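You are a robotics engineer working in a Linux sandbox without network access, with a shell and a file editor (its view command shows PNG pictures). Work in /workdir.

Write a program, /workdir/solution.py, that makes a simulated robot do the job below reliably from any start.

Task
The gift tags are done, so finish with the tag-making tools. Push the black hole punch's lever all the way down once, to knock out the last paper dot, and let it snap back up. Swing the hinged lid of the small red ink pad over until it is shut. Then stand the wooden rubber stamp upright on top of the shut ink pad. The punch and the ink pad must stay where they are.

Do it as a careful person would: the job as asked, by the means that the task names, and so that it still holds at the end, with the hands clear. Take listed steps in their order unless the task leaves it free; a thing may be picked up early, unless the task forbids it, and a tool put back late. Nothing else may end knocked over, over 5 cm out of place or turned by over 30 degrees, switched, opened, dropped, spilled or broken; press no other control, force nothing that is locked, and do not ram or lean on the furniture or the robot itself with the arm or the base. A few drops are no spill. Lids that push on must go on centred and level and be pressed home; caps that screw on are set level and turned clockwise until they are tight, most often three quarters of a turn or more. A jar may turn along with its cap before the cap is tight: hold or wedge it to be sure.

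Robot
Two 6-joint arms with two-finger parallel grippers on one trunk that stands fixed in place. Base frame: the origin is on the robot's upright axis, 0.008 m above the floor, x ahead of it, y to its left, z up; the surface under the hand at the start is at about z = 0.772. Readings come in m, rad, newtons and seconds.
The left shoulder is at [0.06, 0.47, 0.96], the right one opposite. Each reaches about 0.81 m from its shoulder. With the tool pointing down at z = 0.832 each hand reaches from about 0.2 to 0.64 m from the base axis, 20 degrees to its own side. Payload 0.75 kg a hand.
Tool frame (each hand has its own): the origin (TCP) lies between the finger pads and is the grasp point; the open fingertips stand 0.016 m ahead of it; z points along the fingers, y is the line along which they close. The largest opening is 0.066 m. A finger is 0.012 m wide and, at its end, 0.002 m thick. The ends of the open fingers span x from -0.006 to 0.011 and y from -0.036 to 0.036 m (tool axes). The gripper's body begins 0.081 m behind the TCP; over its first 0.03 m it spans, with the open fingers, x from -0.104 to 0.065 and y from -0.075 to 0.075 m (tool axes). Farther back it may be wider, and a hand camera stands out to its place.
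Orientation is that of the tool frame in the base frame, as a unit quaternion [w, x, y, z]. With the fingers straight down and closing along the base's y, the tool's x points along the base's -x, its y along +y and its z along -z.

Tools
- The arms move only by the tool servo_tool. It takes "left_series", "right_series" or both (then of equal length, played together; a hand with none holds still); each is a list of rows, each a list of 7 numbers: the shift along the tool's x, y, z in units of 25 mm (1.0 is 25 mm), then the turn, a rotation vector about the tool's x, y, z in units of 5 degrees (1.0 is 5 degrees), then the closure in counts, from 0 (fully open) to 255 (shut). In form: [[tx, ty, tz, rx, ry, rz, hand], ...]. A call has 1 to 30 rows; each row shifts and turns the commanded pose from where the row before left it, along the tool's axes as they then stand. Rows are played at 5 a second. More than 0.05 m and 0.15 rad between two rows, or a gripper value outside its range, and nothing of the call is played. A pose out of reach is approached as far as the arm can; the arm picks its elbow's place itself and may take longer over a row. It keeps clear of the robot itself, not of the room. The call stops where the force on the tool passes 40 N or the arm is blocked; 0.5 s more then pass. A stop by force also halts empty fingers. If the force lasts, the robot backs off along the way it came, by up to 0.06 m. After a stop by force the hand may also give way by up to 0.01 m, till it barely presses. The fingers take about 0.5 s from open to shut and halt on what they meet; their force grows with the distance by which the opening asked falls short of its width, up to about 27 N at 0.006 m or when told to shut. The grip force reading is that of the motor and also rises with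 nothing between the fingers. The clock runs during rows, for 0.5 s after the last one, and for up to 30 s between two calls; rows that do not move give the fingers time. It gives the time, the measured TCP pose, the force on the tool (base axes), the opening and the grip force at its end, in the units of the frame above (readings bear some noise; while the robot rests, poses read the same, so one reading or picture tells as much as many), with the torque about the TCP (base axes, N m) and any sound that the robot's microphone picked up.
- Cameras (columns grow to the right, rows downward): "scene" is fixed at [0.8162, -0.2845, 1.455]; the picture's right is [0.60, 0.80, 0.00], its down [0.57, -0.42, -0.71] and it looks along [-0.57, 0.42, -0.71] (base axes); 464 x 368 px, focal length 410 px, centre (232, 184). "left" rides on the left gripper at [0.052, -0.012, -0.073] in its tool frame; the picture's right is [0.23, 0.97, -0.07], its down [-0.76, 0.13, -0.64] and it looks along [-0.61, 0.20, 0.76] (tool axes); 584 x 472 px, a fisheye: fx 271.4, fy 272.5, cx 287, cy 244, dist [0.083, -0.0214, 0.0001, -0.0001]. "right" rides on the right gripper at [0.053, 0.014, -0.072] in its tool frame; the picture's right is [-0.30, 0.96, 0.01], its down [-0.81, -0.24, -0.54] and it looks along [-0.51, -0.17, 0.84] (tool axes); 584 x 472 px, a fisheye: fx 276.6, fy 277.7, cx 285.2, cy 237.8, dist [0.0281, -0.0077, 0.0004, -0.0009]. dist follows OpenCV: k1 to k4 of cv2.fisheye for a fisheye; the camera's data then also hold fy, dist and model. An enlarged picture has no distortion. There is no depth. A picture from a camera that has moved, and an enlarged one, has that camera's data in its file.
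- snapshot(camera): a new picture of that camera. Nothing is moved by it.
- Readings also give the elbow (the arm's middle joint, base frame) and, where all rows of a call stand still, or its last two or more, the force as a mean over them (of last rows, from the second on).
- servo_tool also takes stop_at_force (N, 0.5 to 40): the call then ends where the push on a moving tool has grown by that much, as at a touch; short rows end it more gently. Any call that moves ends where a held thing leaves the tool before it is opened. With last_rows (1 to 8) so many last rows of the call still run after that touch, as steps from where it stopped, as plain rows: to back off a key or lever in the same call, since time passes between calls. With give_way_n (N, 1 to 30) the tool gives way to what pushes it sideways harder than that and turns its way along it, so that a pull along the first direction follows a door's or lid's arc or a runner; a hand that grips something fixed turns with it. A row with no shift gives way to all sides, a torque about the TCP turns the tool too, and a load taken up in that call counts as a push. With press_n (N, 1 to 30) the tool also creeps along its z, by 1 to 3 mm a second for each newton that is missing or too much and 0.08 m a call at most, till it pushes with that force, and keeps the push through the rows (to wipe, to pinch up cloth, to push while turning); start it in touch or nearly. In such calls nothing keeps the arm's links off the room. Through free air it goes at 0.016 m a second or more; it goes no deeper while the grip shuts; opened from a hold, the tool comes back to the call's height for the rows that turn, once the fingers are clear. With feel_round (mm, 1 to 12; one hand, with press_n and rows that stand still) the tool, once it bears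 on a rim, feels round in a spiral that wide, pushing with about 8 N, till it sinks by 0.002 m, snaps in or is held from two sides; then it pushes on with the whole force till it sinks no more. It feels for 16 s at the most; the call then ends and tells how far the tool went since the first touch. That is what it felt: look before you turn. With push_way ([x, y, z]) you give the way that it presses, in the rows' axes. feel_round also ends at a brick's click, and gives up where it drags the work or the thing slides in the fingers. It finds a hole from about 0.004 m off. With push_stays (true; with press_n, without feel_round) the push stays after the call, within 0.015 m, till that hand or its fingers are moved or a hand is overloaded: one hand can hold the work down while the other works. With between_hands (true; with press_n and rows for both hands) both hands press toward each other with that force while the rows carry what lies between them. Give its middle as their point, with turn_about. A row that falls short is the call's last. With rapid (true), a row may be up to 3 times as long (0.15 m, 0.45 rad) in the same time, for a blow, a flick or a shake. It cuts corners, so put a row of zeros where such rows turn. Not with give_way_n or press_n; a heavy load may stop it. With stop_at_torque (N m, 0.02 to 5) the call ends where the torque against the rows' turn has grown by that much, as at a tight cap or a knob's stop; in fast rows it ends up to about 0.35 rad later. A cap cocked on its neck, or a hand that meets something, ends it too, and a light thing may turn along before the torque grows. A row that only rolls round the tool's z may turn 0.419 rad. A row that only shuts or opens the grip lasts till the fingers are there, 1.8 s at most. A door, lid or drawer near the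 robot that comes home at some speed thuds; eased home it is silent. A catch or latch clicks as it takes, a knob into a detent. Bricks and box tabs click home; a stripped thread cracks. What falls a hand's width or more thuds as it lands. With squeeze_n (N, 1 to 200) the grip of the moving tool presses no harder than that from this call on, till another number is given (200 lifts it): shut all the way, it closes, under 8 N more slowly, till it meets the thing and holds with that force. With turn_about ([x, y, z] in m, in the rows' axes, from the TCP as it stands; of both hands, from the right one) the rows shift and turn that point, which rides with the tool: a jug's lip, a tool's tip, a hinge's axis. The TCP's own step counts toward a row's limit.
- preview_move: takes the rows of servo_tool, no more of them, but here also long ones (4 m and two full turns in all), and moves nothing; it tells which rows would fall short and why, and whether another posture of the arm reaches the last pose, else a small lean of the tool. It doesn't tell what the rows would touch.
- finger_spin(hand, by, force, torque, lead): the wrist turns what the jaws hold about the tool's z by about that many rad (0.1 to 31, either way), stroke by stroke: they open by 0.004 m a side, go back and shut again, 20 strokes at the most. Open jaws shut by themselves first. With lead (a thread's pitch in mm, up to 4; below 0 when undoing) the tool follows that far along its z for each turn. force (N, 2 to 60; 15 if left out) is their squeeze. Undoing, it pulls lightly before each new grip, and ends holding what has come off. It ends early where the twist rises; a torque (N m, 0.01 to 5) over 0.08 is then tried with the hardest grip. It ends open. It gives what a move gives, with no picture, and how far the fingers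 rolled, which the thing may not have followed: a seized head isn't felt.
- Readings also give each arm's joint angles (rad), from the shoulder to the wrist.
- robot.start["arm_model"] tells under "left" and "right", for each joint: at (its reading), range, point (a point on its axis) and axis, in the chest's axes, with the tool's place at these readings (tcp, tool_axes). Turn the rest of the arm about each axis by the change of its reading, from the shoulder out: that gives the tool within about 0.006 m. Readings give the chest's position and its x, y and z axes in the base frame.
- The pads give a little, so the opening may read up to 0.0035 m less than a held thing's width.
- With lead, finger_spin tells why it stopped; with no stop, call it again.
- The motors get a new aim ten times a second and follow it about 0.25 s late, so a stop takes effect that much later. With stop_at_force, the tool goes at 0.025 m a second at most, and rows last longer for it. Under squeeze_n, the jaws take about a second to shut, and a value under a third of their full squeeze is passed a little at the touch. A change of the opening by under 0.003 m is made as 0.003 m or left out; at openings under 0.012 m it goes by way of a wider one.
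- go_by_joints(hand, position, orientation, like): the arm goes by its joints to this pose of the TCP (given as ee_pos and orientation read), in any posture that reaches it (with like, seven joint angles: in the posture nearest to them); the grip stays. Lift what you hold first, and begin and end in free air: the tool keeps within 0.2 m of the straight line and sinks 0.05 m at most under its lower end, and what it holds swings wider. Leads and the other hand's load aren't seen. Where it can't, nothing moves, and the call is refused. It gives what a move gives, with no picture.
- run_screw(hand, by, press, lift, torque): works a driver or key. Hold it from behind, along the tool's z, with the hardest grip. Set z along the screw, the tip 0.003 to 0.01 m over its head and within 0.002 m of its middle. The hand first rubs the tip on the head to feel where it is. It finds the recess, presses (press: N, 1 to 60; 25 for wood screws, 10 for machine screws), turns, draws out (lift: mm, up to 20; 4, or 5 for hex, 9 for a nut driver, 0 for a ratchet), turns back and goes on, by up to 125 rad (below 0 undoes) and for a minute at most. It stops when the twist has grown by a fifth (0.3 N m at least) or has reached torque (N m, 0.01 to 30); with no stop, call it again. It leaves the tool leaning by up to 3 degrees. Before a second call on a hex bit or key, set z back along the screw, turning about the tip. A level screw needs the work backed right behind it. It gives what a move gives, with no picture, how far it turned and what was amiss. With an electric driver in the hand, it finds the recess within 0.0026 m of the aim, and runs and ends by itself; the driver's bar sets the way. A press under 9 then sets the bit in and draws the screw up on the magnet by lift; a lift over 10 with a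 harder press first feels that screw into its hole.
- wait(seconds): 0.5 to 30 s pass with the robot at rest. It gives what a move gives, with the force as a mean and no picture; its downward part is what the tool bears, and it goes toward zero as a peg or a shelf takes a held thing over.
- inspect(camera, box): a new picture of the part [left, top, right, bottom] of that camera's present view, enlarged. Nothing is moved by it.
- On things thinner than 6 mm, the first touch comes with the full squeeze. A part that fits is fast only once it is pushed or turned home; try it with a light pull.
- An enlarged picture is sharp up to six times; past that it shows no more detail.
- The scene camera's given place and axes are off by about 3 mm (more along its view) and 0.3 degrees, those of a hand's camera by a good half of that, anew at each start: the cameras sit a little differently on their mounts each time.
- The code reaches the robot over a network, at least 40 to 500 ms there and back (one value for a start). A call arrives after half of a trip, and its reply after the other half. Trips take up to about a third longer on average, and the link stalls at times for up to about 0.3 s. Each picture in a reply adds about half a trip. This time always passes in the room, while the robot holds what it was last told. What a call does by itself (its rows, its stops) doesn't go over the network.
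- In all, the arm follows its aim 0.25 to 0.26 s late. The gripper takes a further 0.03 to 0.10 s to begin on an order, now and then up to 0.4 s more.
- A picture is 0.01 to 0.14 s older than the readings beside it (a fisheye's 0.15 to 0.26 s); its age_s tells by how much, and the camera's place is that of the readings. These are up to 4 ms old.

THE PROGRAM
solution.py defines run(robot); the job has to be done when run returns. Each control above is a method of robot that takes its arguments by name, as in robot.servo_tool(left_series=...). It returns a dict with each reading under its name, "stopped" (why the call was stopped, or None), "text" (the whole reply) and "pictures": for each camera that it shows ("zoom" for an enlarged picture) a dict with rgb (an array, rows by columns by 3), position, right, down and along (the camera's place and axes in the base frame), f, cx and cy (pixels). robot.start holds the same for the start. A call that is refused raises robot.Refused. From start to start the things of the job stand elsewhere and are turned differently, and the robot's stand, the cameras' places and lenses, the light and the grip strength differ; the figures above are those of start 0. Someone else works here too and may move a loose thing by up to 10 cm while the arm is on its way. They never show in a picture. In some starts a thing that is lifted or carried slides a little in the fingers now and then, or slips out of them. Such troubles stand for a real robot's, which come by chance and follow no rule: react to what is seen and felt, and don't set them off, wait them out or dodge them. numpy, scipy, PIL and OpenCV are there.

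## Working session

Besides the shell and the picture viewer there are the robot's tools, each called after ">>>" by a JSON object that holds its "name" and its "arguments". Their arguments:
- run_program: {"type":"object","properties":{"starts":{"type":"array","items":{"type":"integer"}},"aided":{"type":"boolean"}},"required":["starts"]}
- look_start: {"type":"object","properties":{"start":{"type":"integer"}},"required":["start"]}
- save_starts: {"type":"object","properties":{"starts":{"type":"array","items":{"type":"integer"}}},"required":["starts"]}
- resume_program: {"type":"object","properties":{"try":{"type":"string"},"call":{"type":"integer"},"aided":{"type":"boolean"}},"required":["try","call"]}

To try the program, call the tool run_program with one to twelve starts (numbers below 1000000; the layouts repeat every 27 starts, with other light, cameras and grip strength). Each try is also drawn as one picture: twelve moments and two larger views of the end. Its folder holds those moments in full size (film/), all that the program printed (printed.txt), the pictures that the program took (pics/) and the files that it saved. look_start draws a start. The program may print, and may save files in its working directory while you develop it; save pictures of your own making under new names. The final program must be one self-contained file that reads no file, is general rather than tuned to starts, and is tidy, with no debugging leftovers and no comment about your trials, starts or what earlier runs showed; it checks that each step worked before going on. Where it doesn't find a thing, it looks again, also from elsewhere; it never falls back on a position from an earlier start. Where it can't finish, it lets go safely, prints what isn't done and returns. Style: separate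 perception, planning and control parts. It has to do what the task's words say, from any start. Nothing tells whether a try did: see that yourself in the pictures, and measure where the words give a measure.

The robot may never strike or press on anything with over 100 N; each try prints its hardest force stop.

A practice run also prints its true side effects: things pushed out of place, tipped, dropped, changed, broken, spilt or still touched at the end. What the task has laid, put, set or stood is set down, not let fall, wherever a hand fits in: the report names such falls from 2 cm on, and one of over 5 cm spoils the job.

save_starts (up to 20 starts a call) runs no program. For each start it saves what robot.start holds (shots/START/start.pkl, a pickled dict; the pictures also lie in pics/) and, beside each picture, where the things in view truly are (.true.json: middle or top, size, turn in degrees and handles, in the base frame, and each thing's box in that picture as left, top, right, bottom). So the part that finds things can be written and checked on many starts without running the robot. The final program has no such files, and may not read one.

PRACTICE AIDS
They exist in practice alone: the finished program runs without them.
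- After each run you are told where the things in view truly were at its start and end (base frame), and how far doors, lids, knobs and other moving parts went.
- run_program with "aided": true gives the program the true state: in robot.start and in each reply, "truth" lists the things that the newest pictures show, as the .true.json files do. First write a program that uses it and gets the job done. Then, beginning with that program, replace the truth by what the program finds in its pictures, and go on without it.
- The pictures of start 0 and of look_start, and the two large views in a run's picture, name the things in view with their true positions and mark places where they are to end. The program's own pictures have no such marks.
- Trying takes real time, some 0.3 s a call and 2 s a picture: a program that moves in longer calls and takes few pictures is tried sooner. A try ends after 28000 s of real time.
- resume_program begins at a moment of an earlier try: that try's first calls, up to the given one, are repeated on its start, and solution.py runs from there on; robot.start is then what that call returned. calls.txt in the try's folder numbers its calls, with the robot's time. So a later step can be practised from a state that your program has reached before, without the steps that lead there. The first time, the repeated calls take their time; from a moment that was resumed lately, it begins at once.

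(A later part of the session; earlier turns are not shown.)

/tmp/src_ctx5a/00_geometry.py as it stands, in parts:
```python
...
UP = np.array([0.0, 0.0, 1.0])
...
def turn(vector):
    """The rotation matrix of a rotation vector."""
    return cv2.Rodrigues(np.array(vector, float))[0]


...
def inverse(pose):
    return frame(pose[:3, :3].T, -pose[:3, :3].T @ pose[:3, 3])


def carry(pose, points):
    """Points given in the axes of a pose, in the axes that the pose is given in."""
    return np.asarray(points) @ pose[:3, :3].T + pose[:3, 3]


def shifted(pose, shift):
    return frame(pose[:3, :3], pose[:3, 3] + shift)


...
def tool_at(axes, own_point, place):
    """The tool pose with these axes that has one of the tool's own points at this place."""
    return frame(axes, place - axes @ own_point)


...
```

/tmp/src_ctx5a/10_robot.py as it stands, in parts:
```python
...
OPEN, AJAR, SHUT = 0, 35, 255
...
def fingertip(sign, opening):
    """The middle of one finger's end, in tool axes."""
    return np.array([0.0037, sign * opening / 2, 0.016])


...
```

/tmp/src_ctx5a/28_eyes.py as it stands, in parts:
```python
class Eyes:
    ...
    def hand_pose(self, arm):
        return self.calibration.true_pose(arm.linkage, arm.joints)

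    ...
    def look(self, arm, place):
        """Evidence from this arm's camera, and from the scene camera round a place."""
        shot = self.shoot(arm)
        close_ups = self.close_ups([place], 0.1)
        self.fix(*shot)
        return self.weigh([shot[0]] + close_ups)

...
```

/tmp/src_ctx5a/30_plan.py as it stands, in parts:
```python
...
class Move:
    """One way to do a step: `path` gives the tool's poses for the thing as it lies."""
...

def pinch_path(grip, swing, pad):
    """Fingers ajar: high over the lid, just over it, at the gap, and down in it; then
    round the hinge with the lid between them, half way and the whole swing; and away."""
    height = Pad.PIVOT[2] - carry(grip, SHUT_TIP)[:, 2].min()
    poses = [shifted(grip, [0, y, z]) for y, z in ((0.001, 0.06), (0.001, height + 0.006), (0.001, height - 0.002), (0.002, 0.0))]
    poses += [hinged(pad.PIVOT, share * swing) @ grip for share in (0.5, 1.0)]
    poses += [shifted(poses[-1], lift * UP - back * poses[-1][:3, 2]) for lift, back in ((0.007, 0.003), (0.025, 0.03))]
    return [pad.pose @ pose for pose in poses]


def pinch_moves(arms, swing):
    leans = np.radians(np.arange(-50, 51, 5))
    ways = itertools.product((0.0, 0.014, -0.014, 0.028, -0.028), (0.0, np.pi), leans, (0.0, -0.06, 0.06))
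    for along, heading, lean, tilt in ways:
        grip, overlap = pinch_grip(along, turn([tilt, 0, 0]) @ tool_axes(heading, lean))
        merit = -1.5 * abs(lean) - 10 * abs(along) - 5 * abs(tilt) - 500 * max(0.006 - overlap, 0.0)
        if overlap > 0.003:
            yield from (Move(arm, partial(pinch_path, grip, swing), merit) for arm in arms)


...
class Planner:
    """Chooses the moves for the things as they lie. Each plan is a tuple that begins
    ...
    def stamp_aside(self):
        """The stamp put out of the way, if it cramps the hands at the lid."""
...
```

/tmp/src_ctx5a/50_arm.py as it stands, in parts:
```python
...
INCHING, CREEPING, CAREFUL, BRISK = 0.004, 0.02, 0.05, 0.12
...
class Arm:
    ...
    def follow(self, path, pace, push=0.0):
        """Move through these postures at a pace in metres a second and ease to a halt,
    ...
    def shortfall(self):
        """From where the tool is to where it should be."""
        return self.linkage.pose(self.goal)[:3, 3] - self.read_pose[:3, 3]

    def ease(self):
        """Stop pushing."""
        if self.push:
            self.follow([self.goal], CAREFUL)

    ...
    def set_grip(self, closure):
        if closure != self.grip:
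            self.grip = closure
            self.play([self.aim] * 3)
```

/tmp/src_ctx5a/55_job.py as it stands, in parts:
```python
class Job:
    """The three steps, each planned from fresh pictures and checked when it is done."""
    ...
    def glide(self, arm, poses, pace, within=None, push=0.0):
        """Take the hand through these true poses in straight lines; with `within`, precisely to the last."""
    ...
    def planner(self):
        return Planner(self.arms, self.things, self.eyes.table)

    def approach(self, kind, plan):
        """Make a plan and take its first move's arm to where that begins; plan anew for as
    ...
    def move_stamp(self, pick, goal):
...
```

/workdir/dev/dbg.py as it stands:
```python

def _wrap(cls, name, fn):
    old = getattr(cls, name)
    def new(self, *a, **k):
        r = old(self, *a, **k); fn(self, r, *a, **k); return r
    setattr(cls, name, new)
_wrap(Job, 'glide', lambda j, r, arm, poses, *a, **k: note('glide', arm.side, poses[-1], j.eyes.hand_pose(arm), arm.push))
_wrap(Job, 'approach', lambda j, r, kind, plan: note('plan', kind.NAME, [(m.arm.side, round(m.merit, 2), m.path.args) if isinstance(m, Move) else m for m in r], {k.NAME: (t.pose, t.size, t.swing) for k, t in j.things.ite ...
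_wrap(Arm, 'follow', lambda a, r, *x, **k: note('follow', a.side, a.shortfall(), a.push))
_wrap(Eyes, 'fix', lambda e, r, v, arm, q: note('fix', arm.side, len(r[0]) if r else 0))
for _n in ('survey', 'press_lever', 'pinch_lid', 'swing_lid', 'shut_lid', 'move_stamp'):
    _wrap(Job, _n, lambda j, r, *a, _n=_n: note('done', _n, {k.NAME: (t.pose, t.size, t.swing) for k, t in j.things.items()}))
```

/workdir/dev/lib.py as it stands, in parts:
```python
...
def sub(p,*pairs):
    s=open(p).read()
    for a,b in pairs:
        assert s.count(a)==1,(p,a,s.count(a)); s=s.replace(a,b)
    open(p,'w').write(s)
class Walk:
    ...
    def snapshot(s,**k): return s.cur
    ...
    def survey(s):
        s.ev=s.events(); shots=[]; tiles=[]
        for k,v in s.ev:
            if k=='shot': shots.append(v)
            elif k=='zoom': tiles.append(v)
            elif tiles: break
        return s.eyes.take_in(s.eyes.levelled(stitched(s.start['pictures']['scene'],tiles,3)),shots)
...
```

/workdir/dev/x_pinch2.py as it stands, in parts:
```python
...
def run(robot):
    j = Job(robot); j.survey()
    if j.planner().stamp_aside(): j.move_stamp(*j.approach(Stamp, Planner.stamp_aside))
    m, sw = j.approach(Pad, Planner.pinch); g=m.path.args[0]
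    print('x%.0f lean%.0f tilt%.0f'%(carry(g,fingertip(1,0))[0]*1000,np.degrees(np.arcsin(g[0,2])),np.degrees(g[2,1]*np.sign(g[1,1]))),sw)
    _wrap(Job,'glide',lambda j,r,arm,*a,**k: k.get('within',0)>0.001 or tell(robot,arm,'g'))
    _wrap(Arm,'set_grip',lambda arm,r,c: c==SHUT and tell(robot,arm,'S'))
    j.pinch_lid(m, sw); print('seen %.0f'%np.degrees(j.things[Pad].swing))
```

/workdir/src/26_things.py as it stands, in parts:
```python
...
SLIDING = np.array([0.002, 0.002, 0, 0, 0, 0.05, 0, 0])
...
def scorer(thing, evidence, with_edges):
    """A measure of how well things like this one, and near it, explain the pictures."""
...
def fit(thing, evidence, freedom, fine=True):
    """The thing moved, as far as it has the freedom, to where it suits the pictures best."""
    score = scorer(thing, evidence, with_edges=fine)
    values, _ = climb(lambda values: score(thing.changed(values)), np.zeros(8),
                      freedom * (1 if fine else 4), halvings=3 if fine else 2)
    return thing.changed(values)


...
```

```bash
cd /workdir && cat src/26_things.py
```

```text
@dataclass(frozen=True, eq=False)
class Thing:
    """A thing as it lies: its pose, its size against the usual one, and how far its
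    hinged part is swung. Its own axes start under its middle, x along its longer side."""

    pose: np.ndarray
    size: float = 1.0
    swing: float = 0.0
    cue, two_faced, caught, spread = "black", False, False, 1.0

    @property
    def place(self):
        return self.pose[:3, 3]

    def point(self, own_point):
        return carry(self.pose, self.size * np.asarray(own_point))

    def layers(self):
        return [(cue, self.point(solid)) for cue, solid in self.build()]

    def solids(self):
        return [solid for _, solid in self.layers()]

    def changed(self, values):
        """The thing shifted and turned about its middle by values[:6], resized and swung."""
        middle = frame(np.eye(3), self.point(self.MIDDLE))
        pose = nudged(middle, values[:6]) @ inverse(middle) @ self.pose
        return replace(self, pose=pose, size=float(np.clip(self.size + values[6], 0.9, 1.1)),
                       swing=float(np.clip(self.swing + values[7], 0.0, self.FULL_SWING)))

    def ways_to_lie(self, height):
        return [self]

    def twins(self):
        """The poses in which the thing looks just the same."""
        return [self, replace(self, pose=self.pose @ frame(turn(np.pi * UP), 0.0))][:1 + self.two_faced]

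    def clear_of(self, others):
        return all(np.linalg.norm((self.place - other.place)[:2]) > 0.85 * (self.RADIUS + other.RADIUS) for other in others)

    def distance_from(self, other):
        """How far the rim of its foot lies from where the other's does."""
        rim = lathed((0.0, self.RADIUS))
        return np.linalg.norm(carry(self.pose, rim) - carry(other.pose, rim), axis=1).max()


class Punch(Thing):
    NAME, RADIUS, HEIGHTS, CONVINCING = "hole punch", 0.05, (0.012, 0.045), 0.2
    MIDDLE = np.array([0.0, 0.0, 0.03])
    PIVOT, HANDLE = np.array([0.0, 0.0275, 0.033]), np.array([0.0, -0.035, 0.0685])
    FULL_SWING = np.radians(16)
    BASE = rounded_block(0.0545, (-0.05, 0.05), (0.0, 0.015), 0.007)
    HEAD = rounded_block(0.0495, (0.0, 0.04), (0.01, 0.034), 0.005)
    LEVER = np.array([[side * half_width, y, z] for side in (1, -1) for half_width, y, z in (
        (50.5, 28, 33), (50.5, 33, 37), (50.5, -10, 60), (50.5, -30, 66), (50, -42, 69), (45, -48.6, 68))]) / 1000

    def build(self):
        return [("black", self.BASE), ("black", self.HEAD), ("black", carry(hinged(self.PIVOT, self.swing), self.LEVER))]

    def handle(self, swing):
        return self.point(carry(hinged(self.PIVOT, swing), self.HANDLE))


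class Pad(Thing):
    NAME, RADIUS, HEIGHTS, CONVINCING = "ink pad", 0.026, (0.015,), 0.3
    MIDDLE = np.array([0.0, 0.0, 0.01])
    PIVOT, TOP = np.array([0.0, 0.0288, 0.0128]), np.array([0.0, 0.0, 0.019])
    FULL_SWING = np.pi
    CASE = rounded_block(0.037, (-0.0255, 0.0255), (0.0, 0.012), 0.004)
    FELT = block((-0.032, 0.032), (-0.02125, 0.02125), (0.0128, 0.0155))
    LID_SIDE, LID_START, LID_END, LID_GAP = 0.037, 0.0315, 0.083, 0.0066
    LID = rounded_block(LID_SIDE, (LID_START, LID_END), (LID_GAP, 0.0128), 0.004)

    @property
    def cue(self):
        return "red" if self.swing < 2 else "black"

    @property
    def spread(self):
        """How much more there is to see of it than when it is shut."""
        return np.interp(self.swing, [0.0, self.FULL_SWING], [2.0, 1.0])

    @property
    def shut(self):
        return self.swing > self.FULL_SWING - 0.12

    two_faced = shut

    @property
    def caught(self):
        """Whether the lid lies flat, where a catch holds it."""
        return self.swing < 0.15

    def build(self):
        return [("black", self.CASE), ("red", self.FELT), ("black", carry(hinged(self.PIVOT, self.swing), self.LID))]

    def ways_to_lie(self, height):
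        swings = [] if self.caught else np.linspace(0, self.FULL_SWING, 3)
        return [self] + [replace(self, swing=swing) for swing in swings if abs(swing - self.swing) > 0.6]


class Stamp(Thing):
    NAME, RADIUS, HEIGHTS, CONVINCING = "rubber stamp", 0.018, (0.014, 0.064), 0.52
    cue, two_faced = "wood", True
    MIDDLE, KNOB = np.array([0.0, 0.0, 0.035]), np.array([0.0, 0.0, 0.064])
    KNOB_WIDTH, FULL_SWING = 0.0305, 0.0
    PARTS = [block((-0.031, 0.031), (-0.016, 0.016), (0.003, 0.0205)),
             lathed((0.0205, 0.0095), (0.042, 0.00775)),
             lathed((0.042, 0.00775), (0.052, 0.011)),
             lathed((0.052, 0.011), (0.060, 0.0145), (0.066, 0.01525), (0.072, 0.01275), (0.0775, 0.00775))]

    def build(self):
        return [("wood", part) for part in self.PARTS]

    @property
    def tilt(self):
        return np.arccos(np.clip(self.pose[2, 2], -1, 1))

    def ways_to_lie(self, height):
        """As it is, and on the table: upright, on its long side, on its short side."""
        rests = (([0, 0, 0], 0.0), ([np.pi / 2, 0, 0], 0.016), ([0, 1.89, 0], 0.036))
        return [self] + [replace(self, pose=frame(turn(tip), [*self.place[:2], height + lift])) for tip, lift in rests]


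SLIDING = np.array([0.002, 0.002, 0, 0, 0, 0.05, 0, 0])
TUMBLING = np.array([0.002, 0.002, 0.002, 0.05, 0.05, 0.05, 0, 0])
SWINGING = np.array([0, 0, 0, 0, 0, 0, 0, 0.06])


def scorer(thing, evidence, with_edges):
    """A measure of how well things like this one, and near it, explain the pictures."""
    areas = np.array([each.judge(thing.layers())[1] for each in evidence]) + 300

    def score(trial):
        layers = trial.layers()
        total, _, _, edges = np.array([each.judge(layers, with_edges) for each in evidence]).T
        return np.mean(total / areas + 0.7 * edges)

    return score


def fit(thing, evidence, freedom, fine=True):
    """The thing moved, as far as it has the freedom, to where it suits the pictures best."""
    score = scorer(thing, evidence, with_edges=fine)
    values, _ = climb(lambda values: score(thing.changed(values)), np.zeros(8),
                      freedom * (1 if fine else 4), halvings=3 if fine else 2)
    return thing.changed(values)


def support(thing, evidence):
    """Up to 1 for each picture: how fully it shows the thing's looks on it and not round it."""
    layers, middle = thing.layers(), thing.point(thing.MIDDLE)
    swollen = [(layers[0][0], middle + (solid - middle) * 1.4) for _, solid in layers]
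    total, area, _, _ = np.array([each.judge(layers) for each in evidence]).T
    wider, wider_area, _, _ = np.array([each.judge(swollen + layers) for each in evidence]).T
    return np.sum(0.65 * total / area - 0.35 * (wider - total) / np.maximum(wider_area - area, 0.5 * area))


def sight(thing, evidence):
    """Up to 1 for each picture: how much it shows of the place where the thing should be."""
    return sum(shown / area for _, area, shown, _ in (each.judge(thing.layers()) for each in evidence))


def likeness(thing, evidence):
    return support(thing, evidence) / max(sight(thing, evidence), 0.3 * len(evidence), 0.6)


def conviction(thing, evidence):
    """Grows with each picture that shows the thing well, and falls with each that does not."""
    return thing.spread * (support(thing, evidence) - 0.8 * thing.CONVINCING * max(sight(thing, evidence), 1.0))


def doubtful(thing, evidence):
    return sight(thing, evidence) > 0.6 and likeness(thing, evidence) < thing.CONVINCING


def gone(thing, evidence):
    """Whether the pictures show the thing's place without the thing."""
    return sight(thing, evidence) > 0.6 and likeness(thing, evidence) < 0.6 * thing.CONVINCING


def likely_places(like, evidence, count):
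    """The places on the table over which most pictures show a blob of this thing's colour."""
    cells = evidence[0].table.cells[50:510:4, 40:-40:4] * [1, 1, 0]
    votes = np.mean([sample(getattr(each, like.cue), each.view.project(cells + like.point(height * UP) * UP))
                     for each in evidence for height in like.HEIGHTS], axis=0)
    radius = like.RADIUS / 0.004
    blobs = blur(votes, radius / 2) - 0.7 * blur(votes, 1.5 * radius)
    peaks = blobs == cv2.dilate(blobs, np.ones((int(radius) * 2 + 1,) * 2))
    return cells[peaks][np.argsort(-blobs[peaks])[:count]]


def best_of(rivals, evidence, freedom):
    """Of several guesses at one thing in one place, the one that can be fitted best."""
    first = rivals[0]
    rivals = sorted((fit(thing, evidence, freedom, fine=False) for thing in rivals), key=scorer(first, evidence, False))
    return max((fit(thing, evidence, freedom) for thing in [first] + rivals[-2:]), key=scorer(first, evidence, True))


def search(like, evidence, taken):
    """The best match, anywhere but where the taken things are, for a thing that lies the way this one does."""
    found = [fit(like, evidence, SLIDING, fine=False)]
    for place in likely_places(like, evidence, 6):
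        x, y, _ = place - like.point(like.MIDDLE)
        trials = [like.changed([x, y, 0, 0, 0, yaw, 0, 0]) for yaw in np.arange(16) * np.pi / 8]
        found.append(fit(max(trials, key=scorer(trials[0], evidence, False)), evidence, SLIDING, fine=False))
    best = max(found, key=lambda thing: (thing.clear_of(taken), conviction(thing, evidence)))
    return best_of([best.changed([0, 0, 0, 0, 0, yaw, 0, 0]) for yaw in np.arange(4) * np.pi / 2], evidence, SLIDING)


def find(like, evidence, taken):
    """The thing as the pictures show it now, or None where they do not show it."""
    found = [search(way, evidence, taken) for way in like.ways_to_lie(evidence[0].table.height)]
    best = max(found, key=lambda thing: (thing.clear_of(taken), conviction(thing, evidence)))
    best = min(best.twins(), key=like.distance_from)
    return best if best.clear_of(taken) and likeness(best, evidence) > best.CONVINCING else None


def with_size(thing, evidence):
    """The thing at the size that the pictures show."""
    trials = [fit(replace(thing, size=size), evidence, SLIDING) for size in np.linspace(0.94, 1.06, 7)]
    return max(trials, key=scorer(thing, evidence, True))


def with_swing(thing, evidence):
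    """The thing, close to where it was, with its hinged part as the pictures show it."""
    swings = np.linspace(0, thing.FULL_SWING, int(thing.FULL_SWING / 0.4) + 2)
    best = best_of([thing] + [replace(thing, swing=swing) for swing in swings], evidence, SLIDING + SWINGING)
    if best.caught or (thing.caught and best.swing < 0.45):
        return fit(replace(best, swing=0.0), evidence, SLIDING)
    return best


def in_hand(stamp, hand, evidence):
    """The held stamp, which may have slid in the fingers or swung between them."""
    swung = [replace(stamp, pose=hand @ frame(turn([0, angle, 0]), 0.0) @ inverse(hand) @ stamp.pose)
             for angle in (0.0, 0.4, -0.4, 0.9, -0.9)]
    return best_of(swung, evidence, TUMBLING)
```

```bash
cd /workdir && cat src/28_eyes.py && cat dev/rec.py && cat dev/padmove.py && cat dev/pics.py && cat dev/steps.py
```

```text
class Eyes:
    """Takes the pictures and gives them their places in the map's axes."""

    def __init__(self, robot, arms):
        self.robot, self.arms = robot, arms
        pictures = robot.start["pictures"]
        self.scene = View(pictures["scene"])
        self.levelling = np.eye(4)
        self.mounts = {arm: inverse(arm.read_pose) @ View(pictures[arm.side]).pose for arm in arms}
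        self.calibration = Calibration(self.scene.pose[:3, 3])
        self.table, self.calibrated = None, False

    def hand_pose(self, arm):
        return self.calibration.true_pose(arm.linkage, arm.joints)

    def arm_solids(self, arm):
        return arm.linkage.solids(arm.joints, arm.opening, self.hand_pose(arm))

    def enlarged(self, box):
        return View(self.robot.inspect(camera="scene", box=[int(edge) for edge in box])["pictures"]["zoom"])

    def levelled(self, view):
        view.pose = self.levelling @ view.pose
        for arm in self.arms:
            view.hide(self.arm_solids(arm))
        return view

    def overview(self):
        """All of the table that the scene camera sees, three times enlarged."""
        size = np.array(self.scene.shown.shape[::-1])
        pixels = self.scene.project(block(np.linspace(0.25, 0.72, 24), np.linspace(-0.45, 0.45, 46), [TABLE_GUESS]))
        corners = block(*np.linspace(0, size * 2 / 3 - 3, 3).T, [0])[:, :2]
        tiles = [self.enlarged([*low, *(low + size / 3 + 3)]) for low in corners
                 if np.all((pixels > low) & (pixels < low + size / 3), axis=1).sum() > 5]
        return self.levelled(stitched(self.robot.start["pictures"]["scene"], tiles, 3))

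    def close_ups(self, places, margin):
        """The scene camera's enlarged view round these places; none if they are outside its field."""
        points = carry(inverse(self.levelling), places)[:, None] + lathed((0.0, margin), (0.07, margin / 2))
        pixels = np.clip(self.scene.project(points.reshape(-1, 3)), 0, self.scene.shown.shape[::-1])
        if np.ptp(pixels, axis=0).min() < 20:
            return []
        return [self.levelled(self.enlarged([*pixels.min(axis=0), *pixels.max(axis=0)]))]

    def shoot(self, arm):
        """A hand camera's view with the fingers masked, its arm, and the arm's posture."""
        view = View(self.robot.snapshot(camera=arm.side)["pictures"][arm.side])
        view.pose = self.mounts[arm]
        view.hide([edge_points(finger_solid(sign, arm.opening), 0.01) for sign in (1, -1)], 3 if self.calibrated else 10)
        view.pose = self.hand_pose(arm) @ self.mounts[arm]
        others = [solid for other in self.arms if other is not arm for solid in self.arm_solids(other)[2:]]
        view.hide([solid for solid in others if carry(inverse(view.pose), solid)[:, 2].min() > 0], 3)
        return view, arm, arm.joints

    def fix(self, view, arm, joints):
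        """Place a hand view on the map and learn from it where the hand truly is."""
        view.pose = expected = self.calibration.true_pose(arm.linkage, joints) @ self.mounts[arm]
        matches = self.table.locate(view)
        if matches and self.calibration.learn(arm.linkage, joints, view.pose @ inverse(self.mounts[arm])):
            return matches
        view.pose = expected
        return None

    def draw_map(self, scene, height, shots):
        """Start the map and the calibration afresh; gives the sightings of the table."""
        self.table, self.calibration = TableMap(height, scene), Calibration(scene.pose[:3, 3])
        fixes = [(shot, self.fix(*shot)) for shot in shots]
        if {arm for (_, arm, _), matches in fixes if matches} != set(self.arms):
            raise Trouble("the hand cameras do not recognise the table top")
        return [(view, *matches) for (view, _, _), matches in fixes if matches]

    def calibrate(self, scene, shots):
        """Find the cameras' mounts, the table's height and the arms' errors from a survey."""
        for arm in self.arms:
            self.mounts[arm] = true_mount([view for view, owner, _ in shots if owner is arm], self.mounts[arm])
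        correction = level_scene_camera(scene, TABLE_GUESS, self.draw_map(scene, TABLE_GUESS, shots))
        self.levelling, scene.pose = correction @ self.levelling, correction @ scene.pose
        self.draw_map(scene, TABLE_GUESS, shots)
        eye = scene.pose[2, 3]
        self.draw_map(scene, eye + (TABLE_GUESS - eye) / self.calibration.scale, shots)
        self.calibrated = True

    def take_in(self, scene, shots):
        """Evidence from a tour of the table, the scene camera's first."""
        if self.calibrated:
            for shot in shots:
                self.fix(*shot)
        else:
            self.calibrate(scene, shots)
        return self.weigh([scene] + [view for view, _, _ in shots])

    def weigh(self, views):
        self.table.merge(views)
        return [Evidence(view, self.table) for view in views]

    def look(self, arm, place):
        """Evidence from this arm's camera, and from the scene camera round a place."""
        shot = self.shoot(arm)
        close_ups = self.close_ups([place], 0.1)
        self.fix(*shot)
        return self.weigh([shot[0]] + close_ups)

    def look_round(self, places):
        """Evidence from the scene camera alone, over these places and well round them."""
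        return [Evidence(view, self.table) for view in self.close_ups(places, 0.14)]




import pickle as _pickle, time as _time, traceback as _tb
_LOG = []
def note(*a):
    _LOG.append(('note', a, None))
class _Rec:
    def __init__(s, robot):
        s._r = robot; s.start = robot.start; s.Refused = robot.Refused
        _LOG.append(('start', {}, robot.start))
    def __getattr__(s, name):
        f = getattr(s._r, name)
        def call(**k):
            try: r = f(**k)
            except s.Refused as e:
                _LOG.append((name, k, {'refused': str(e)})); raise
            _LOG.append((name, k, r)); return r
        return call
_run = run
def run(robot):
    try: _run(_Rec(robot))
    finally: _pickle.dump(_LOG, open('log.pkl', 'wb'))
import sys; sys.path.insert(0,'/workdir/dev')
from lib import *
import os
for run in sorted(os.listdir('/workdir/runs')):
    if not any(run.startswith(a) for a in sys.argv[1:]): continue
    L=load(run); i=-1; P0=None; o=run
    for l in L:
        if l[0]!='note': i+=1; continue
        n=l[1]
        if (n[0]=='plan' and n[1]=='ink pad') or (n[0]=='done' and n[1] in('pinch_lid','shut_lid')):
            P,_,sw=n[-1]['ink pad']
            if P0 is None: P0=P
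            D=inverse(P0)@P; o+=' | %d %s %.0f,%.0f y%.0f s%.0f'%(i,n[1][:5],*D[:2,3]*1000,np.degrees(wrapped(bearing(D[:,0]),np.pi)),np.degrees(sw))
    print(o)
import sys; sys.path.insert(0,'/workdir/dev')
from lib import *
def pics(spec):
    run,calls=spec.split(':'); L=[l for l in load(run) if l[0]!='note']
    return [list(L[int(c)][2]['pictures'].values())[0]['rgb'] for c in calls.split(',')]
tile([np.array(p) for s in sys.argv[2:] for p in pics(s)],int(sys.argv[1]),(480,388))
import sys; sys.path.insert(0,'/workdir/dev')
from lib import *
run,a,b,n=sys.argv[1],int(sys.argv[2]),int(sys.argv[3]),int(sys.argv[4])
A=load(run); L=[l for l in A if l[0]!='note']
calls=[L[i][1] for i in range(a,b+1) if L[i][0]=='servo_tool']
open('/workdir/solution.py','w').write(f'''
import numpy as np
CALLS={calls!r}
def tell(robot,cam):
    z=robot.snapshot(camera=cam)
    T={{t['name']:t for t in (z['truth']['things'] if isinstance(z['truth'],dict) else z['truth'])}}
    lid,pad=T.get('ink pad lid',{{}}),T.get('red ink pad',{{}})
    print(lid.get('now'),*[round(v*1000) for v in pad.get('centre',[0])],pad.get('yaw'),end='; ')
def run(robot):
    for n,c in enumerate(CALLS):
        key=list(c)[0]; rows=c[key]; k={n} if len(rows)<12 else 30
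        for i in range(0,len(rows),k): robot.servo_tool(**{{key:rows[i:i+k]}}); tell(robot,key[:-7])
        print()
'''+open('/workdir/dev/rec.py').read())
```

```bash
cd /workdir && cat src/00_geometry.py && cat dev/lib.py
```

```text
"""Press the hole punch, shut the ink pad, and stand the rubber stamp on it.

The scene camera gives a map of the table's grain. Every picture of a hand camera
is matched against that map, which tells where the hand truly is. The things are
found by fitting simple solids to the pictures, moves are planned in joint space
round those solids, and each step is checked by camera before the next one.
"""
import itertools
from dataclasses import dataclass, replace
from functools import cached_property, lru_cache, partial

import cv2
import numpy as np
from scipy.optimize import least_squares
from scipy.spatial import ConvexHull
from scipy.spatial.transform import Rotation

# ======================================================================================
# Geometry
# ======================================================================================

SIDES = {"left": 1.0, "right": -1.0}
UP = np.array([0.0, 0.0, 1.0])
FINGERS_DOWN = np.diag([-1.0, 1.0, -1.0])


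class Trouble(Exception):
    """A step cannot go on the way it was planned."""


def turn(vector):
    """The rotation matrix of a rotation vector."""
    return cv2.Rodrigues(np.array(vector, float))[0]


def turn_vector(matrix):
    return Rotation.from_matrix(matrix).as_rotvec()


def frame(rotation, position):
    pose = np.eye(4)
    pose[:3, :3] = rotation
    pose[:3, 3] = position
    return pose


def inverse(pose):
    return frame(pose[:3, :3].T, -pose[:3, :3].T @ pose[:3, 3])


def carry(pose, points):
    """Points given in the axes of a pose, in the axes that the pose is given in."""
    return np.asarray(points) @ pose[:3, :3].T + pose[:3, 3]


def shifted(pose, shift):
    return frame(pose[:3, :3], pose[:3, 3] + shift)


def nudged(pose, twist):
    """The pose shifted by twist[:3] and turned about its own origin by twist[3:]."""
    return frame(turn(twist[3:]) @ pose[:3, :3], pose[:3, 3] + twist[:3])


def twist_between(first, second):
    return np.r_[second[:3, 3] - first[:3, 3], turn_vector(second[:3, :3] @ first[:3, :3].T)]


def turn_between(first, second):
    return np.linalg.norm(twist_between(first, second)[3:])


def level(angle):
    """The level unit vector at this angle from the base's x."""
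    return np.array([np.cos(angle), np.sin(angle), 0.0])


def bearing(vector):
    return np.arctan2(vector[1], vector[0])


def wrapped(angle, period=2 * np.pi):
    return (angle + period / 2) % period - period / 2


def upright(rotation, own_axis):
    """The rotation tipped just so far that one of its own axes points up."""
    axis = rotation @ own_axis
    across = np.cross(axis, UP)
    return turn(across / (np.linalg.norm(across) + 1e-12) * np.arctan2(np.linalg.norm(across), axis[2])) @ rotation


def tool_axes(heading, lean, roll=0.0):
    """Fingers that point down, tipped by lean towards heading and rolled about their length."""
    return turn(heading * UP) @ turn([0, -lean, 0]) @ FINGERS_DOWN @ turn([0, 0, roll])


def tool_at(axes, own_point, place):
    """The tool pose with these axes that has one of the tool's own points at this place."""
    return frame(axes, place - axes @ own_point)


def block(xs, ys, zs):
    return np.array(list(itertools.product(xs, ys, zs)), float)


def rounded_block(half_width, ys, zs, radius):
    """A block with rounded upright edges."""
    arc = radius * np.array([[0.0, 1.0], [0.3, 0.3], [1.0, 0.0]])
    return np.vstack([block((x - half_width, half_width - x), (ys[0] + y, ys[1] - y), zs) for x, y in arc])


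def lathed(*profile):
    """A round solid from pairs of height and radius."""
    return np.array([radius * level(angle) + height * UP
                     for height, radius in profile for angle in np.arange(16) * np.pi / 8])


def hinged(pivot, angle):
    """The motion that turns by this angle about a line along x through the pivot."""
    rotation = turn([angle, 0, 0])
    return frame(rotation, pivot - rotation @ pivot)


def climb(score, start, steps, halvings):
    """Pattern search for the parameters with the highest score."""
    best, steps = np.array(start, float), np.array(steps, float)
    top = score(best)
    for _ in range(halvings + 1):
        for _ in range(12):
            before = best
            for step in np.diag(steps)[steps > 0]:
                for trial in (best + step, best - step):
                    value = score(trial)
                    if value > top:
                        best, top = trial, value
                        break
            if best is before:
                break
            value = score(2 * best - before)
            if value > top:
                best, top = 2 * best - before, value
        steps = steps / 2
    return best, top


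import glob,pickle,sys,time,json
for f in sorted(glob.glob('/workdir/src/*.py')): exec(compile(open(f).read(),f,'exec'))
np.set_printoptions(precision=2,suppress=True,linewidth=190)
def load(run): return pickle.load(open(f'/workdir/runs/{run}/log.pkl','rb'))
class FakeRobot:
    def __init__(s,start): s.start=start
def truth(st):
    T={}
    for c in ['scene','left','right']:
        for t in json.load(open(f'/workdir/shots/{st}/pics/000_{c}.true.json'))['things']: T[t['name']]=t
    return T
def tile(ims,cols,size=None,out='/workdir/v/a.png'):
    ims=[cv2.resize(i,size or ims[0].shape[1::-1],interpolation=cv2.INTER_AREA) for i in ims]
    ims=[i if i.ndim==3 else np.dstack([i]*3) for i in ims]
    while len(ims)%cols: ims.append(ims[0]*0)
    cv2.imwrite(out,np.vstack([np.hstack(ims[i:i+cols]) for i in range(0,len(ims),cols)])[:,:,::-1])
def crop(e,th,cue=None,n=200,zoom=1.4,extra=()):
    v=getattr(e,'view',e); P=[v.project(s) for s in th.solids()]
    A=np.vstack(P);c=(A.max(0)+A.min(0))/2;S=n/(np.ptp(A,axis=0).max()*zoom)
    src=v.rgb if cue is None else np.dstack([(getattr(e,cue)*127+128).astype(np.uint8)]*3)
    im=cv2.warpAffine(src,np.c_[np.eye(2)*S,n/2-c*S],(n,n),flags=cv2.INTER_CUBIC)
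    for q in P: cv2.polylines(im,[cv2.convexHull(np.round((q-c)*S+n/2).astype(np.int32))],True,(0,255,0),1)
    for q in extra: cv2.polylines(im,[cv2.convexHull(np.round((v.project(q)-c)*S+n/2).astype(np.int32))],True,(255,255,0),1)
    return im
def true_things(st):
    T=truth(st); z=T['rubber stamp']['foot_top_z'][0]; out={}
    for kind,tn in((Punch,'hole punch'),(Pad,'red ink pad'),(Stamp,'rubber stamp')):
        t=T.get(tn,{'centre':[.482,.23],'yaw':-39}); out[kind]=kind(frame(turn(np.radians(t['yaw'])*UP),[*t['centre'][:2],z]))
    return z,out
def arms_of(st):
    start=pickle.load(open(f'/workdir/shots/{st}/start.pkl','rb')); return [Arm(FakeRobot(start),s) for s in SIDES]
class Replay:
    class Refused(Exception): pass
    def __init__(s,run): s.L=[l for l in load(run) if l[0]!='note']; s.start=s.L[0][2]; s.i=0
    def __getattr__(s,name):
        def call(**k):
            s.i+=1
            if s.i>=len(s.L) or s.L[s.i][0]!=name: raise StopIteration(f'replay diverged at {s.i}')
            r=s.L[s.i][2]
            if 'refused' in r: raise s.Refused(r['refused'])
            return r
        return call
def sub(p,*pairs):
    s=open(p).read()
    for a,b in pairs:
        assert s.count(a)==1,(p,a,s.count(a)); s=s.replace(a,b)
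    open(p,'w').write(s)
class Walk:
    """Walks a log's pictures, whatever program made it."""
    Refused=Exception
    def __init__(s,run):
        s.A=load(run); s.start=s.A[0][2]; s.k=0; s.i=0; s.job=Job(s); s.eyes=s.job.eyes; s.notes=[]
    def snapshot(s,**k): return s.cur
    inspect=snapshot
    def events(s):
        for l in s.A[1:]:
            if l[0]=='note': s.notes.append(l[1]); yield 'note',l[1]; continue
            s.i+=1; s.cur=l[2]
            if 'left_ee_pos' in l[2]:
                for a in s.job.arms: a.take(l[2])
                yield 'move',l
            elif l[0]=='snapshot': yield 'shot',s.eyes.shoot(s.job.arms[l[1]['camera']=='right'])
            elif l[0]=='inspect': yield 'zoom',View(l[2]['pictures']['zoom'])
    def survey(s):
        s.ev=s.events(); shots=[]; tiles=[]
        for k,v in s.ev:
            if k=='shot': shots.append(v)
            elif k=='zoom': tiles.append(v)
            elif tiles: break
        return s.eyes.take_in(s.eyes.levelled(stitched(s.start['pictures']['scene'],tiles,3)),shots)
    def looks(s):
        """(arm, evidence) for each later hand shot with its close-ups"""
        shot=None; z=[]
        for k,v in s.ev:
            if k=='zoom': z.append(s.eyes.levelled(v))
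            elif k=='shot': shot=v; z=[]; s.eyes.fix(*v); s.hand=s.eyes.hand_pose(v[1]); s.opening=v[1].opening
            elif k=='move' and shot:
                if 0<len(z)<=2: yield shot[1],s.eyes.weigh([shot[0]]+z[:1])+[Evidence(v,s.eyes.table) for v in z[1:]]
                shot=None
```

```bash
cd /workdir && cp -r src /tmp/src_ctx6a && cat > /tmp/e1.py <<'EOF'
import sys; sys.path.insert(0,'/workdir/dev')
from lib import sub
sub('/workdir/src/30_plan.py',
('''def pinch_path(grip, swing, pad):
    """Fingers ajar: high over the lid, just over it, at the gap, and down in it; then
    round the hinge with the lid between them, half way and the whole swing; and away."""
''','''def pinch_path(grip, swing, rock, pad):
    """Fingers ajar: high over the lid, just over it, at the gap, and down in it; round the hinge
    with the lid between them, half way and the whole swing; rocked to and fro, out and away."""
'''),
('''    poses += [shifted(poses[-1], lift * UP - back * poses[-1][:3, 2]) for lift, back in ((0.007, 0.003), (0.025, 0.03))]
    return [pad.pose @ pose for pose in poses]
''','''    tip = fingertip(1, 0.0)
    poses += [poses[-1] @ tool_at(turn([0, angle, 0]), tip, tip - [0, 0, back])
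              for angle, back in ((rock, 0.002), (0.0, 0.003), (0.0, 0.013))]
    poses.append(shifted(poses[-1], 0.025 * UP - 0.017 * poses[-1][:3, 2]))
    return [pad.pose @ pose for pose in poses]
'''),
('''            yield from (Move(arm, partial(pinch_path, grip, swing), merit) for arm in arms)
''','''            yield from (Move(arm, partial(pinch_path, grip, swing, rock), merit) for arm in arms for rock in (0.2, -0.2))
'''))
EOF
python /tmp/e1.py
cat > dev/x_pinch3.py <<'EOF'

def tell(robot, arm, tag):
    z=robot.snapshot(camera=arm.side)
    T={t['name']:t for t in (z['truth']['things'] if isinstance(z['truth'],dict) else z['truth'])}
    lid,pad=T.get('ink pad lid',{}),T.get('red ink pad',{})
    c=np.array(pad.get('centre',[0,0,0]))*1000; tell.c=getattr(tell,'c',c)
    print('%s %.0f'%(tag,lid.get('now',-99)),*(c-tell.c).round().astype(int),end='; ')
def run(robot):
    self = j = Job(robot); j.survey()
    if j.planner().stamp_aside(): j.move_stamp(*j.approach(Stamp, Planner.stamp_aside))
    move, swing = j.approach(Pad, Planner.pinch); g=move.path.args[0]
    print('x%.0f lean%.0f tilt%.0f'%(carry(g,fingertip(1,0))[0]*1000,np.degrees(np.arcsin(g[0,2])),np.degrees(g[2,1]*np.sign(g[1,1]))),move.path.args[1:])
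    arm = move.arm
    arm.set_grip(AJAR)
    self.glide(arm, move.path(self.things[Pad])[:2], CAREFUL, within=0.0012)
    pad = fit(self.things[Pad], self.eyes.look(arm, self.things[Pad].place), SLIDING / 2)
    _, near, at_gap, down, half_way, turned, rocked, loose, out, away = [shifted(p,-0.002*UP) for p in move.path(pad)]
    self.glide(arm, [near], CREEPING, within=0.0007)
    self.glide(arm, [at_gap, down], CREEPING); tell(robot,arm,'down')
    arm.set_grip(SHUT)
    self.glide(arm, [half_way, turned], CREEPING, push=4.0)
    while arm.shortfall()[2] < -0.005 and arm.push < 20 and np.linalg.norm(arm.force) < 30:
        arm.follow([arm.goal], CREEPING, push=arm.push + 3.0)
    arm.ease()
    arm.set_grip(AJAR); tell(robot,arm,'ajar')
    pad = replace(pad, swing=swing)
    held = inverse(self.eyes.hand_pose(arm)) @ pad.pose
    def check():
        ev = self.eyes.look(arm, pad.place)
        hanging = replace(pad, pose=self.eyes.hand_pose(arm) @ held)
        s = scorer(pad, ev, True)
        print('[%.2f %.2f]'%(s(fit(pad,ev,SLIDING)), s(fit(hanging,ev,SLIDING))))
    self.glide(arm, [out], INCHING); tell(robot,arm,'out'); check()
    self.glide(arm, [loose], INCHING); tell(robot,arm,'loose')
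    self.glide(arm, [rocked], CREEPING); tell(robot,arm,'rocked')
    self.glide(arm, [loose], CREEPING); tell(robot,arm,'loose')
    self.glide(arm, [out], INCHING); tell(robot,arm,'out'); check()
EOF
bash dev/mk.sh dev/dbg.py dev/x_pinch3.py; export OMP_NUM_THREADS=1 OPENBLAS_NUM_THREADS=1; cat dev/an25.py; timeout 500 python dev/an25.py 2>&1 | tail -30
```

```text
import sys; sys.path.insert(0,'/workdir/dev')
from lib import *
from multiprocessing import Pool
class Tb: 
    def __init__(s,z): s.height=z
def one(st):
    z,T=true_things(st); arms=arms_of(st); P=Planner(arms,T,Tb(z)); o=f'{st:2d}'
    for ms in (True,False):
        t=time.time(); p=P.pinch(ms)
        if p:
            m=p[0]; g=m.path.args[0]; poses=m.path(T[Pad]); tip=carry(g,fingertip(1,0))*1000
            o+=' | %s m%5.1f sw%.2f x%3.0f z%4.1f lean%3.0f tilt%2.0f str%3.0f gap%2.0f'%(m.arm.side[0],m.merit,p[1],tip[0],tip[2],np.degrees(np.arcsin(g[0,2])),np.degrees(g[2,1]*np.sign(g[1,1])),max(map(m.arm.linkage.stretch,poses))*1000,1000*min(P.room([P.punch]+[P.stamp]*ms).hand_gap(q,AJAR_OPENING) for q in poses))
            if m.merit>-2: break
        else: o+=' | none'
    return o+' %.1fs'%(time.time()-t)
if __name__=='__main__':
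    for o in Pool(2).map(one,range(27)): print(o)
 0 | r m -0.8 sw0.38 x-28 z 8.0 lean 10 tilt 0 str544 gap40 0.5s
 1 | r m -0.5 sw0.38 x 14 z 7.4 lean  5 tilt 0 str549 gap18 0.4s
 2 | r m -0.3 sw0.38 x  0 z 7.4 lean  5 tilt 0 str548 gap36 0.2s
 3 | l m -2.9 sw0.38 x-28 z 9.2 lean 30 tilt-3 str436 gap 5 | l m -2.9 sw0.38 x-28 z 9.2 lean 30 tilt-3 str436 gap 5 0.8s
 4 | l m -2.6 sw0.38 x 14 z 8.0 lean 10 tilt 0 str566 gap 6 | l m -2.6 sw0.38 x 14 z 8.0 lean 10 tilt 0 str566 gap 6 1.1s
 5 | l m -0.1 sw0.38 x  0 z 7.0 lean  0 tilt 0 str524 gap17 0.1s
 6 | r m -0.1 sw0.38 x  0 z 7.0 lean  0 tilt 0 str505 gap40 0.1s
 7 | r m -0.2 sw0.38 x  0 z 7.0 lean  0 tilt 0 str547 gap40 0.1s
 8 | l m -1.2 sw0.38 x  0 z 7.6 lean-20 tilt-3 str554 gap16 0.5s
 9 | r m -1.5 sw0.38 x-28 z10.0 lean 35 tilt-3 str540 gap21 0.9s
10 | l m -0.4 sw0.38 x-14 z 7.4 lean  5 tilt 0 str525 gap20 0.2s
11 | r m -0.8 sw0.38 x-28 z 7.6 lean  5 tilt-0 str553 gap28 1.0s
12 | r m -1.0 sw0.38 x  0 z 8.5 lean-25 tilt-3 str541 gap19 0.4s
13 | l m -7.5 sw0.26 x 28 z10.0 lean 25 tilt 0 str581 gap 3 | l m -7.5 sw0.26 x 28 z10.0 lean 25 tilt 0 str581 gap 3 0.5s
14 | r m -5.0 sw0.38 x-28 z 9.7 lean-35 tilt-3 str578 gap 4 | r m -1.4 sw0.38 x 28 z 9.0 lean-30 tilt-3 str540 gap26 0.4s
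15 | l m -2.8 sw0.38 x  0 z 7.4 lean  5 tilt 0 str586 gap 9 | l m -2.8 sw0.38 x  0 z 7.4 lean  5 tilt 0 str586 gap 9 0.8s
16 | l m -0.9 sw0.38 x 14 z 5.4 lean  0 tilt-3 str556 gap15 0.5s
17 | r m -4.1 sw0.38 x  0 z10.3 lean 25 tilt-0 str590 gap 9 | r m -2.0 sw0.38 x-28 z10.7 lean 40 tilt-3 str560 gap22 0.7s
18 | r m -1.1 sw0.38 x  0 z 9.2 lean-30 tilt-3 str537 gap23 0.4s
19 | l m -0.6 sw0.38 x-14 z 7.6 lean  5 tilt-0 str551 gap21 0.7s
20 | l m -0.8 sw0.38 x  0 z 7.6 lean-20 tilt-3 str531 gap27 0.4s
21 | r m -0.1 sw0.38 x  0 z 7.0 lean  0 tilt 0 str531 gap21 0.1s
22 | r m -0.9 sw0.38 x  0 z 7.8 lean-20 tilt-3 str546 gap29 0.6s
23 | l m -0.7 sw0.38 x  0 z 8.0 lean-10 tilt-0 str555 gap19 0.3s
24 | l m -1.2 sw0.38 x  0 z 8.2 lean 10 tilt-0 str567 gap22 1.0s
25 | r m -0.7 sw0.38 x  0 z 6.4 lean-10 tilt-3 str547 gap24 0.3s
26 | l m -8.4 sw0.38 x-28 z12.9 lean 45 tilt 0 str579 gap 2 | l m -8.4 sw0.38 x-28 z12.9 lean 45 tilt 0 str579 gap 2 0.5s
```

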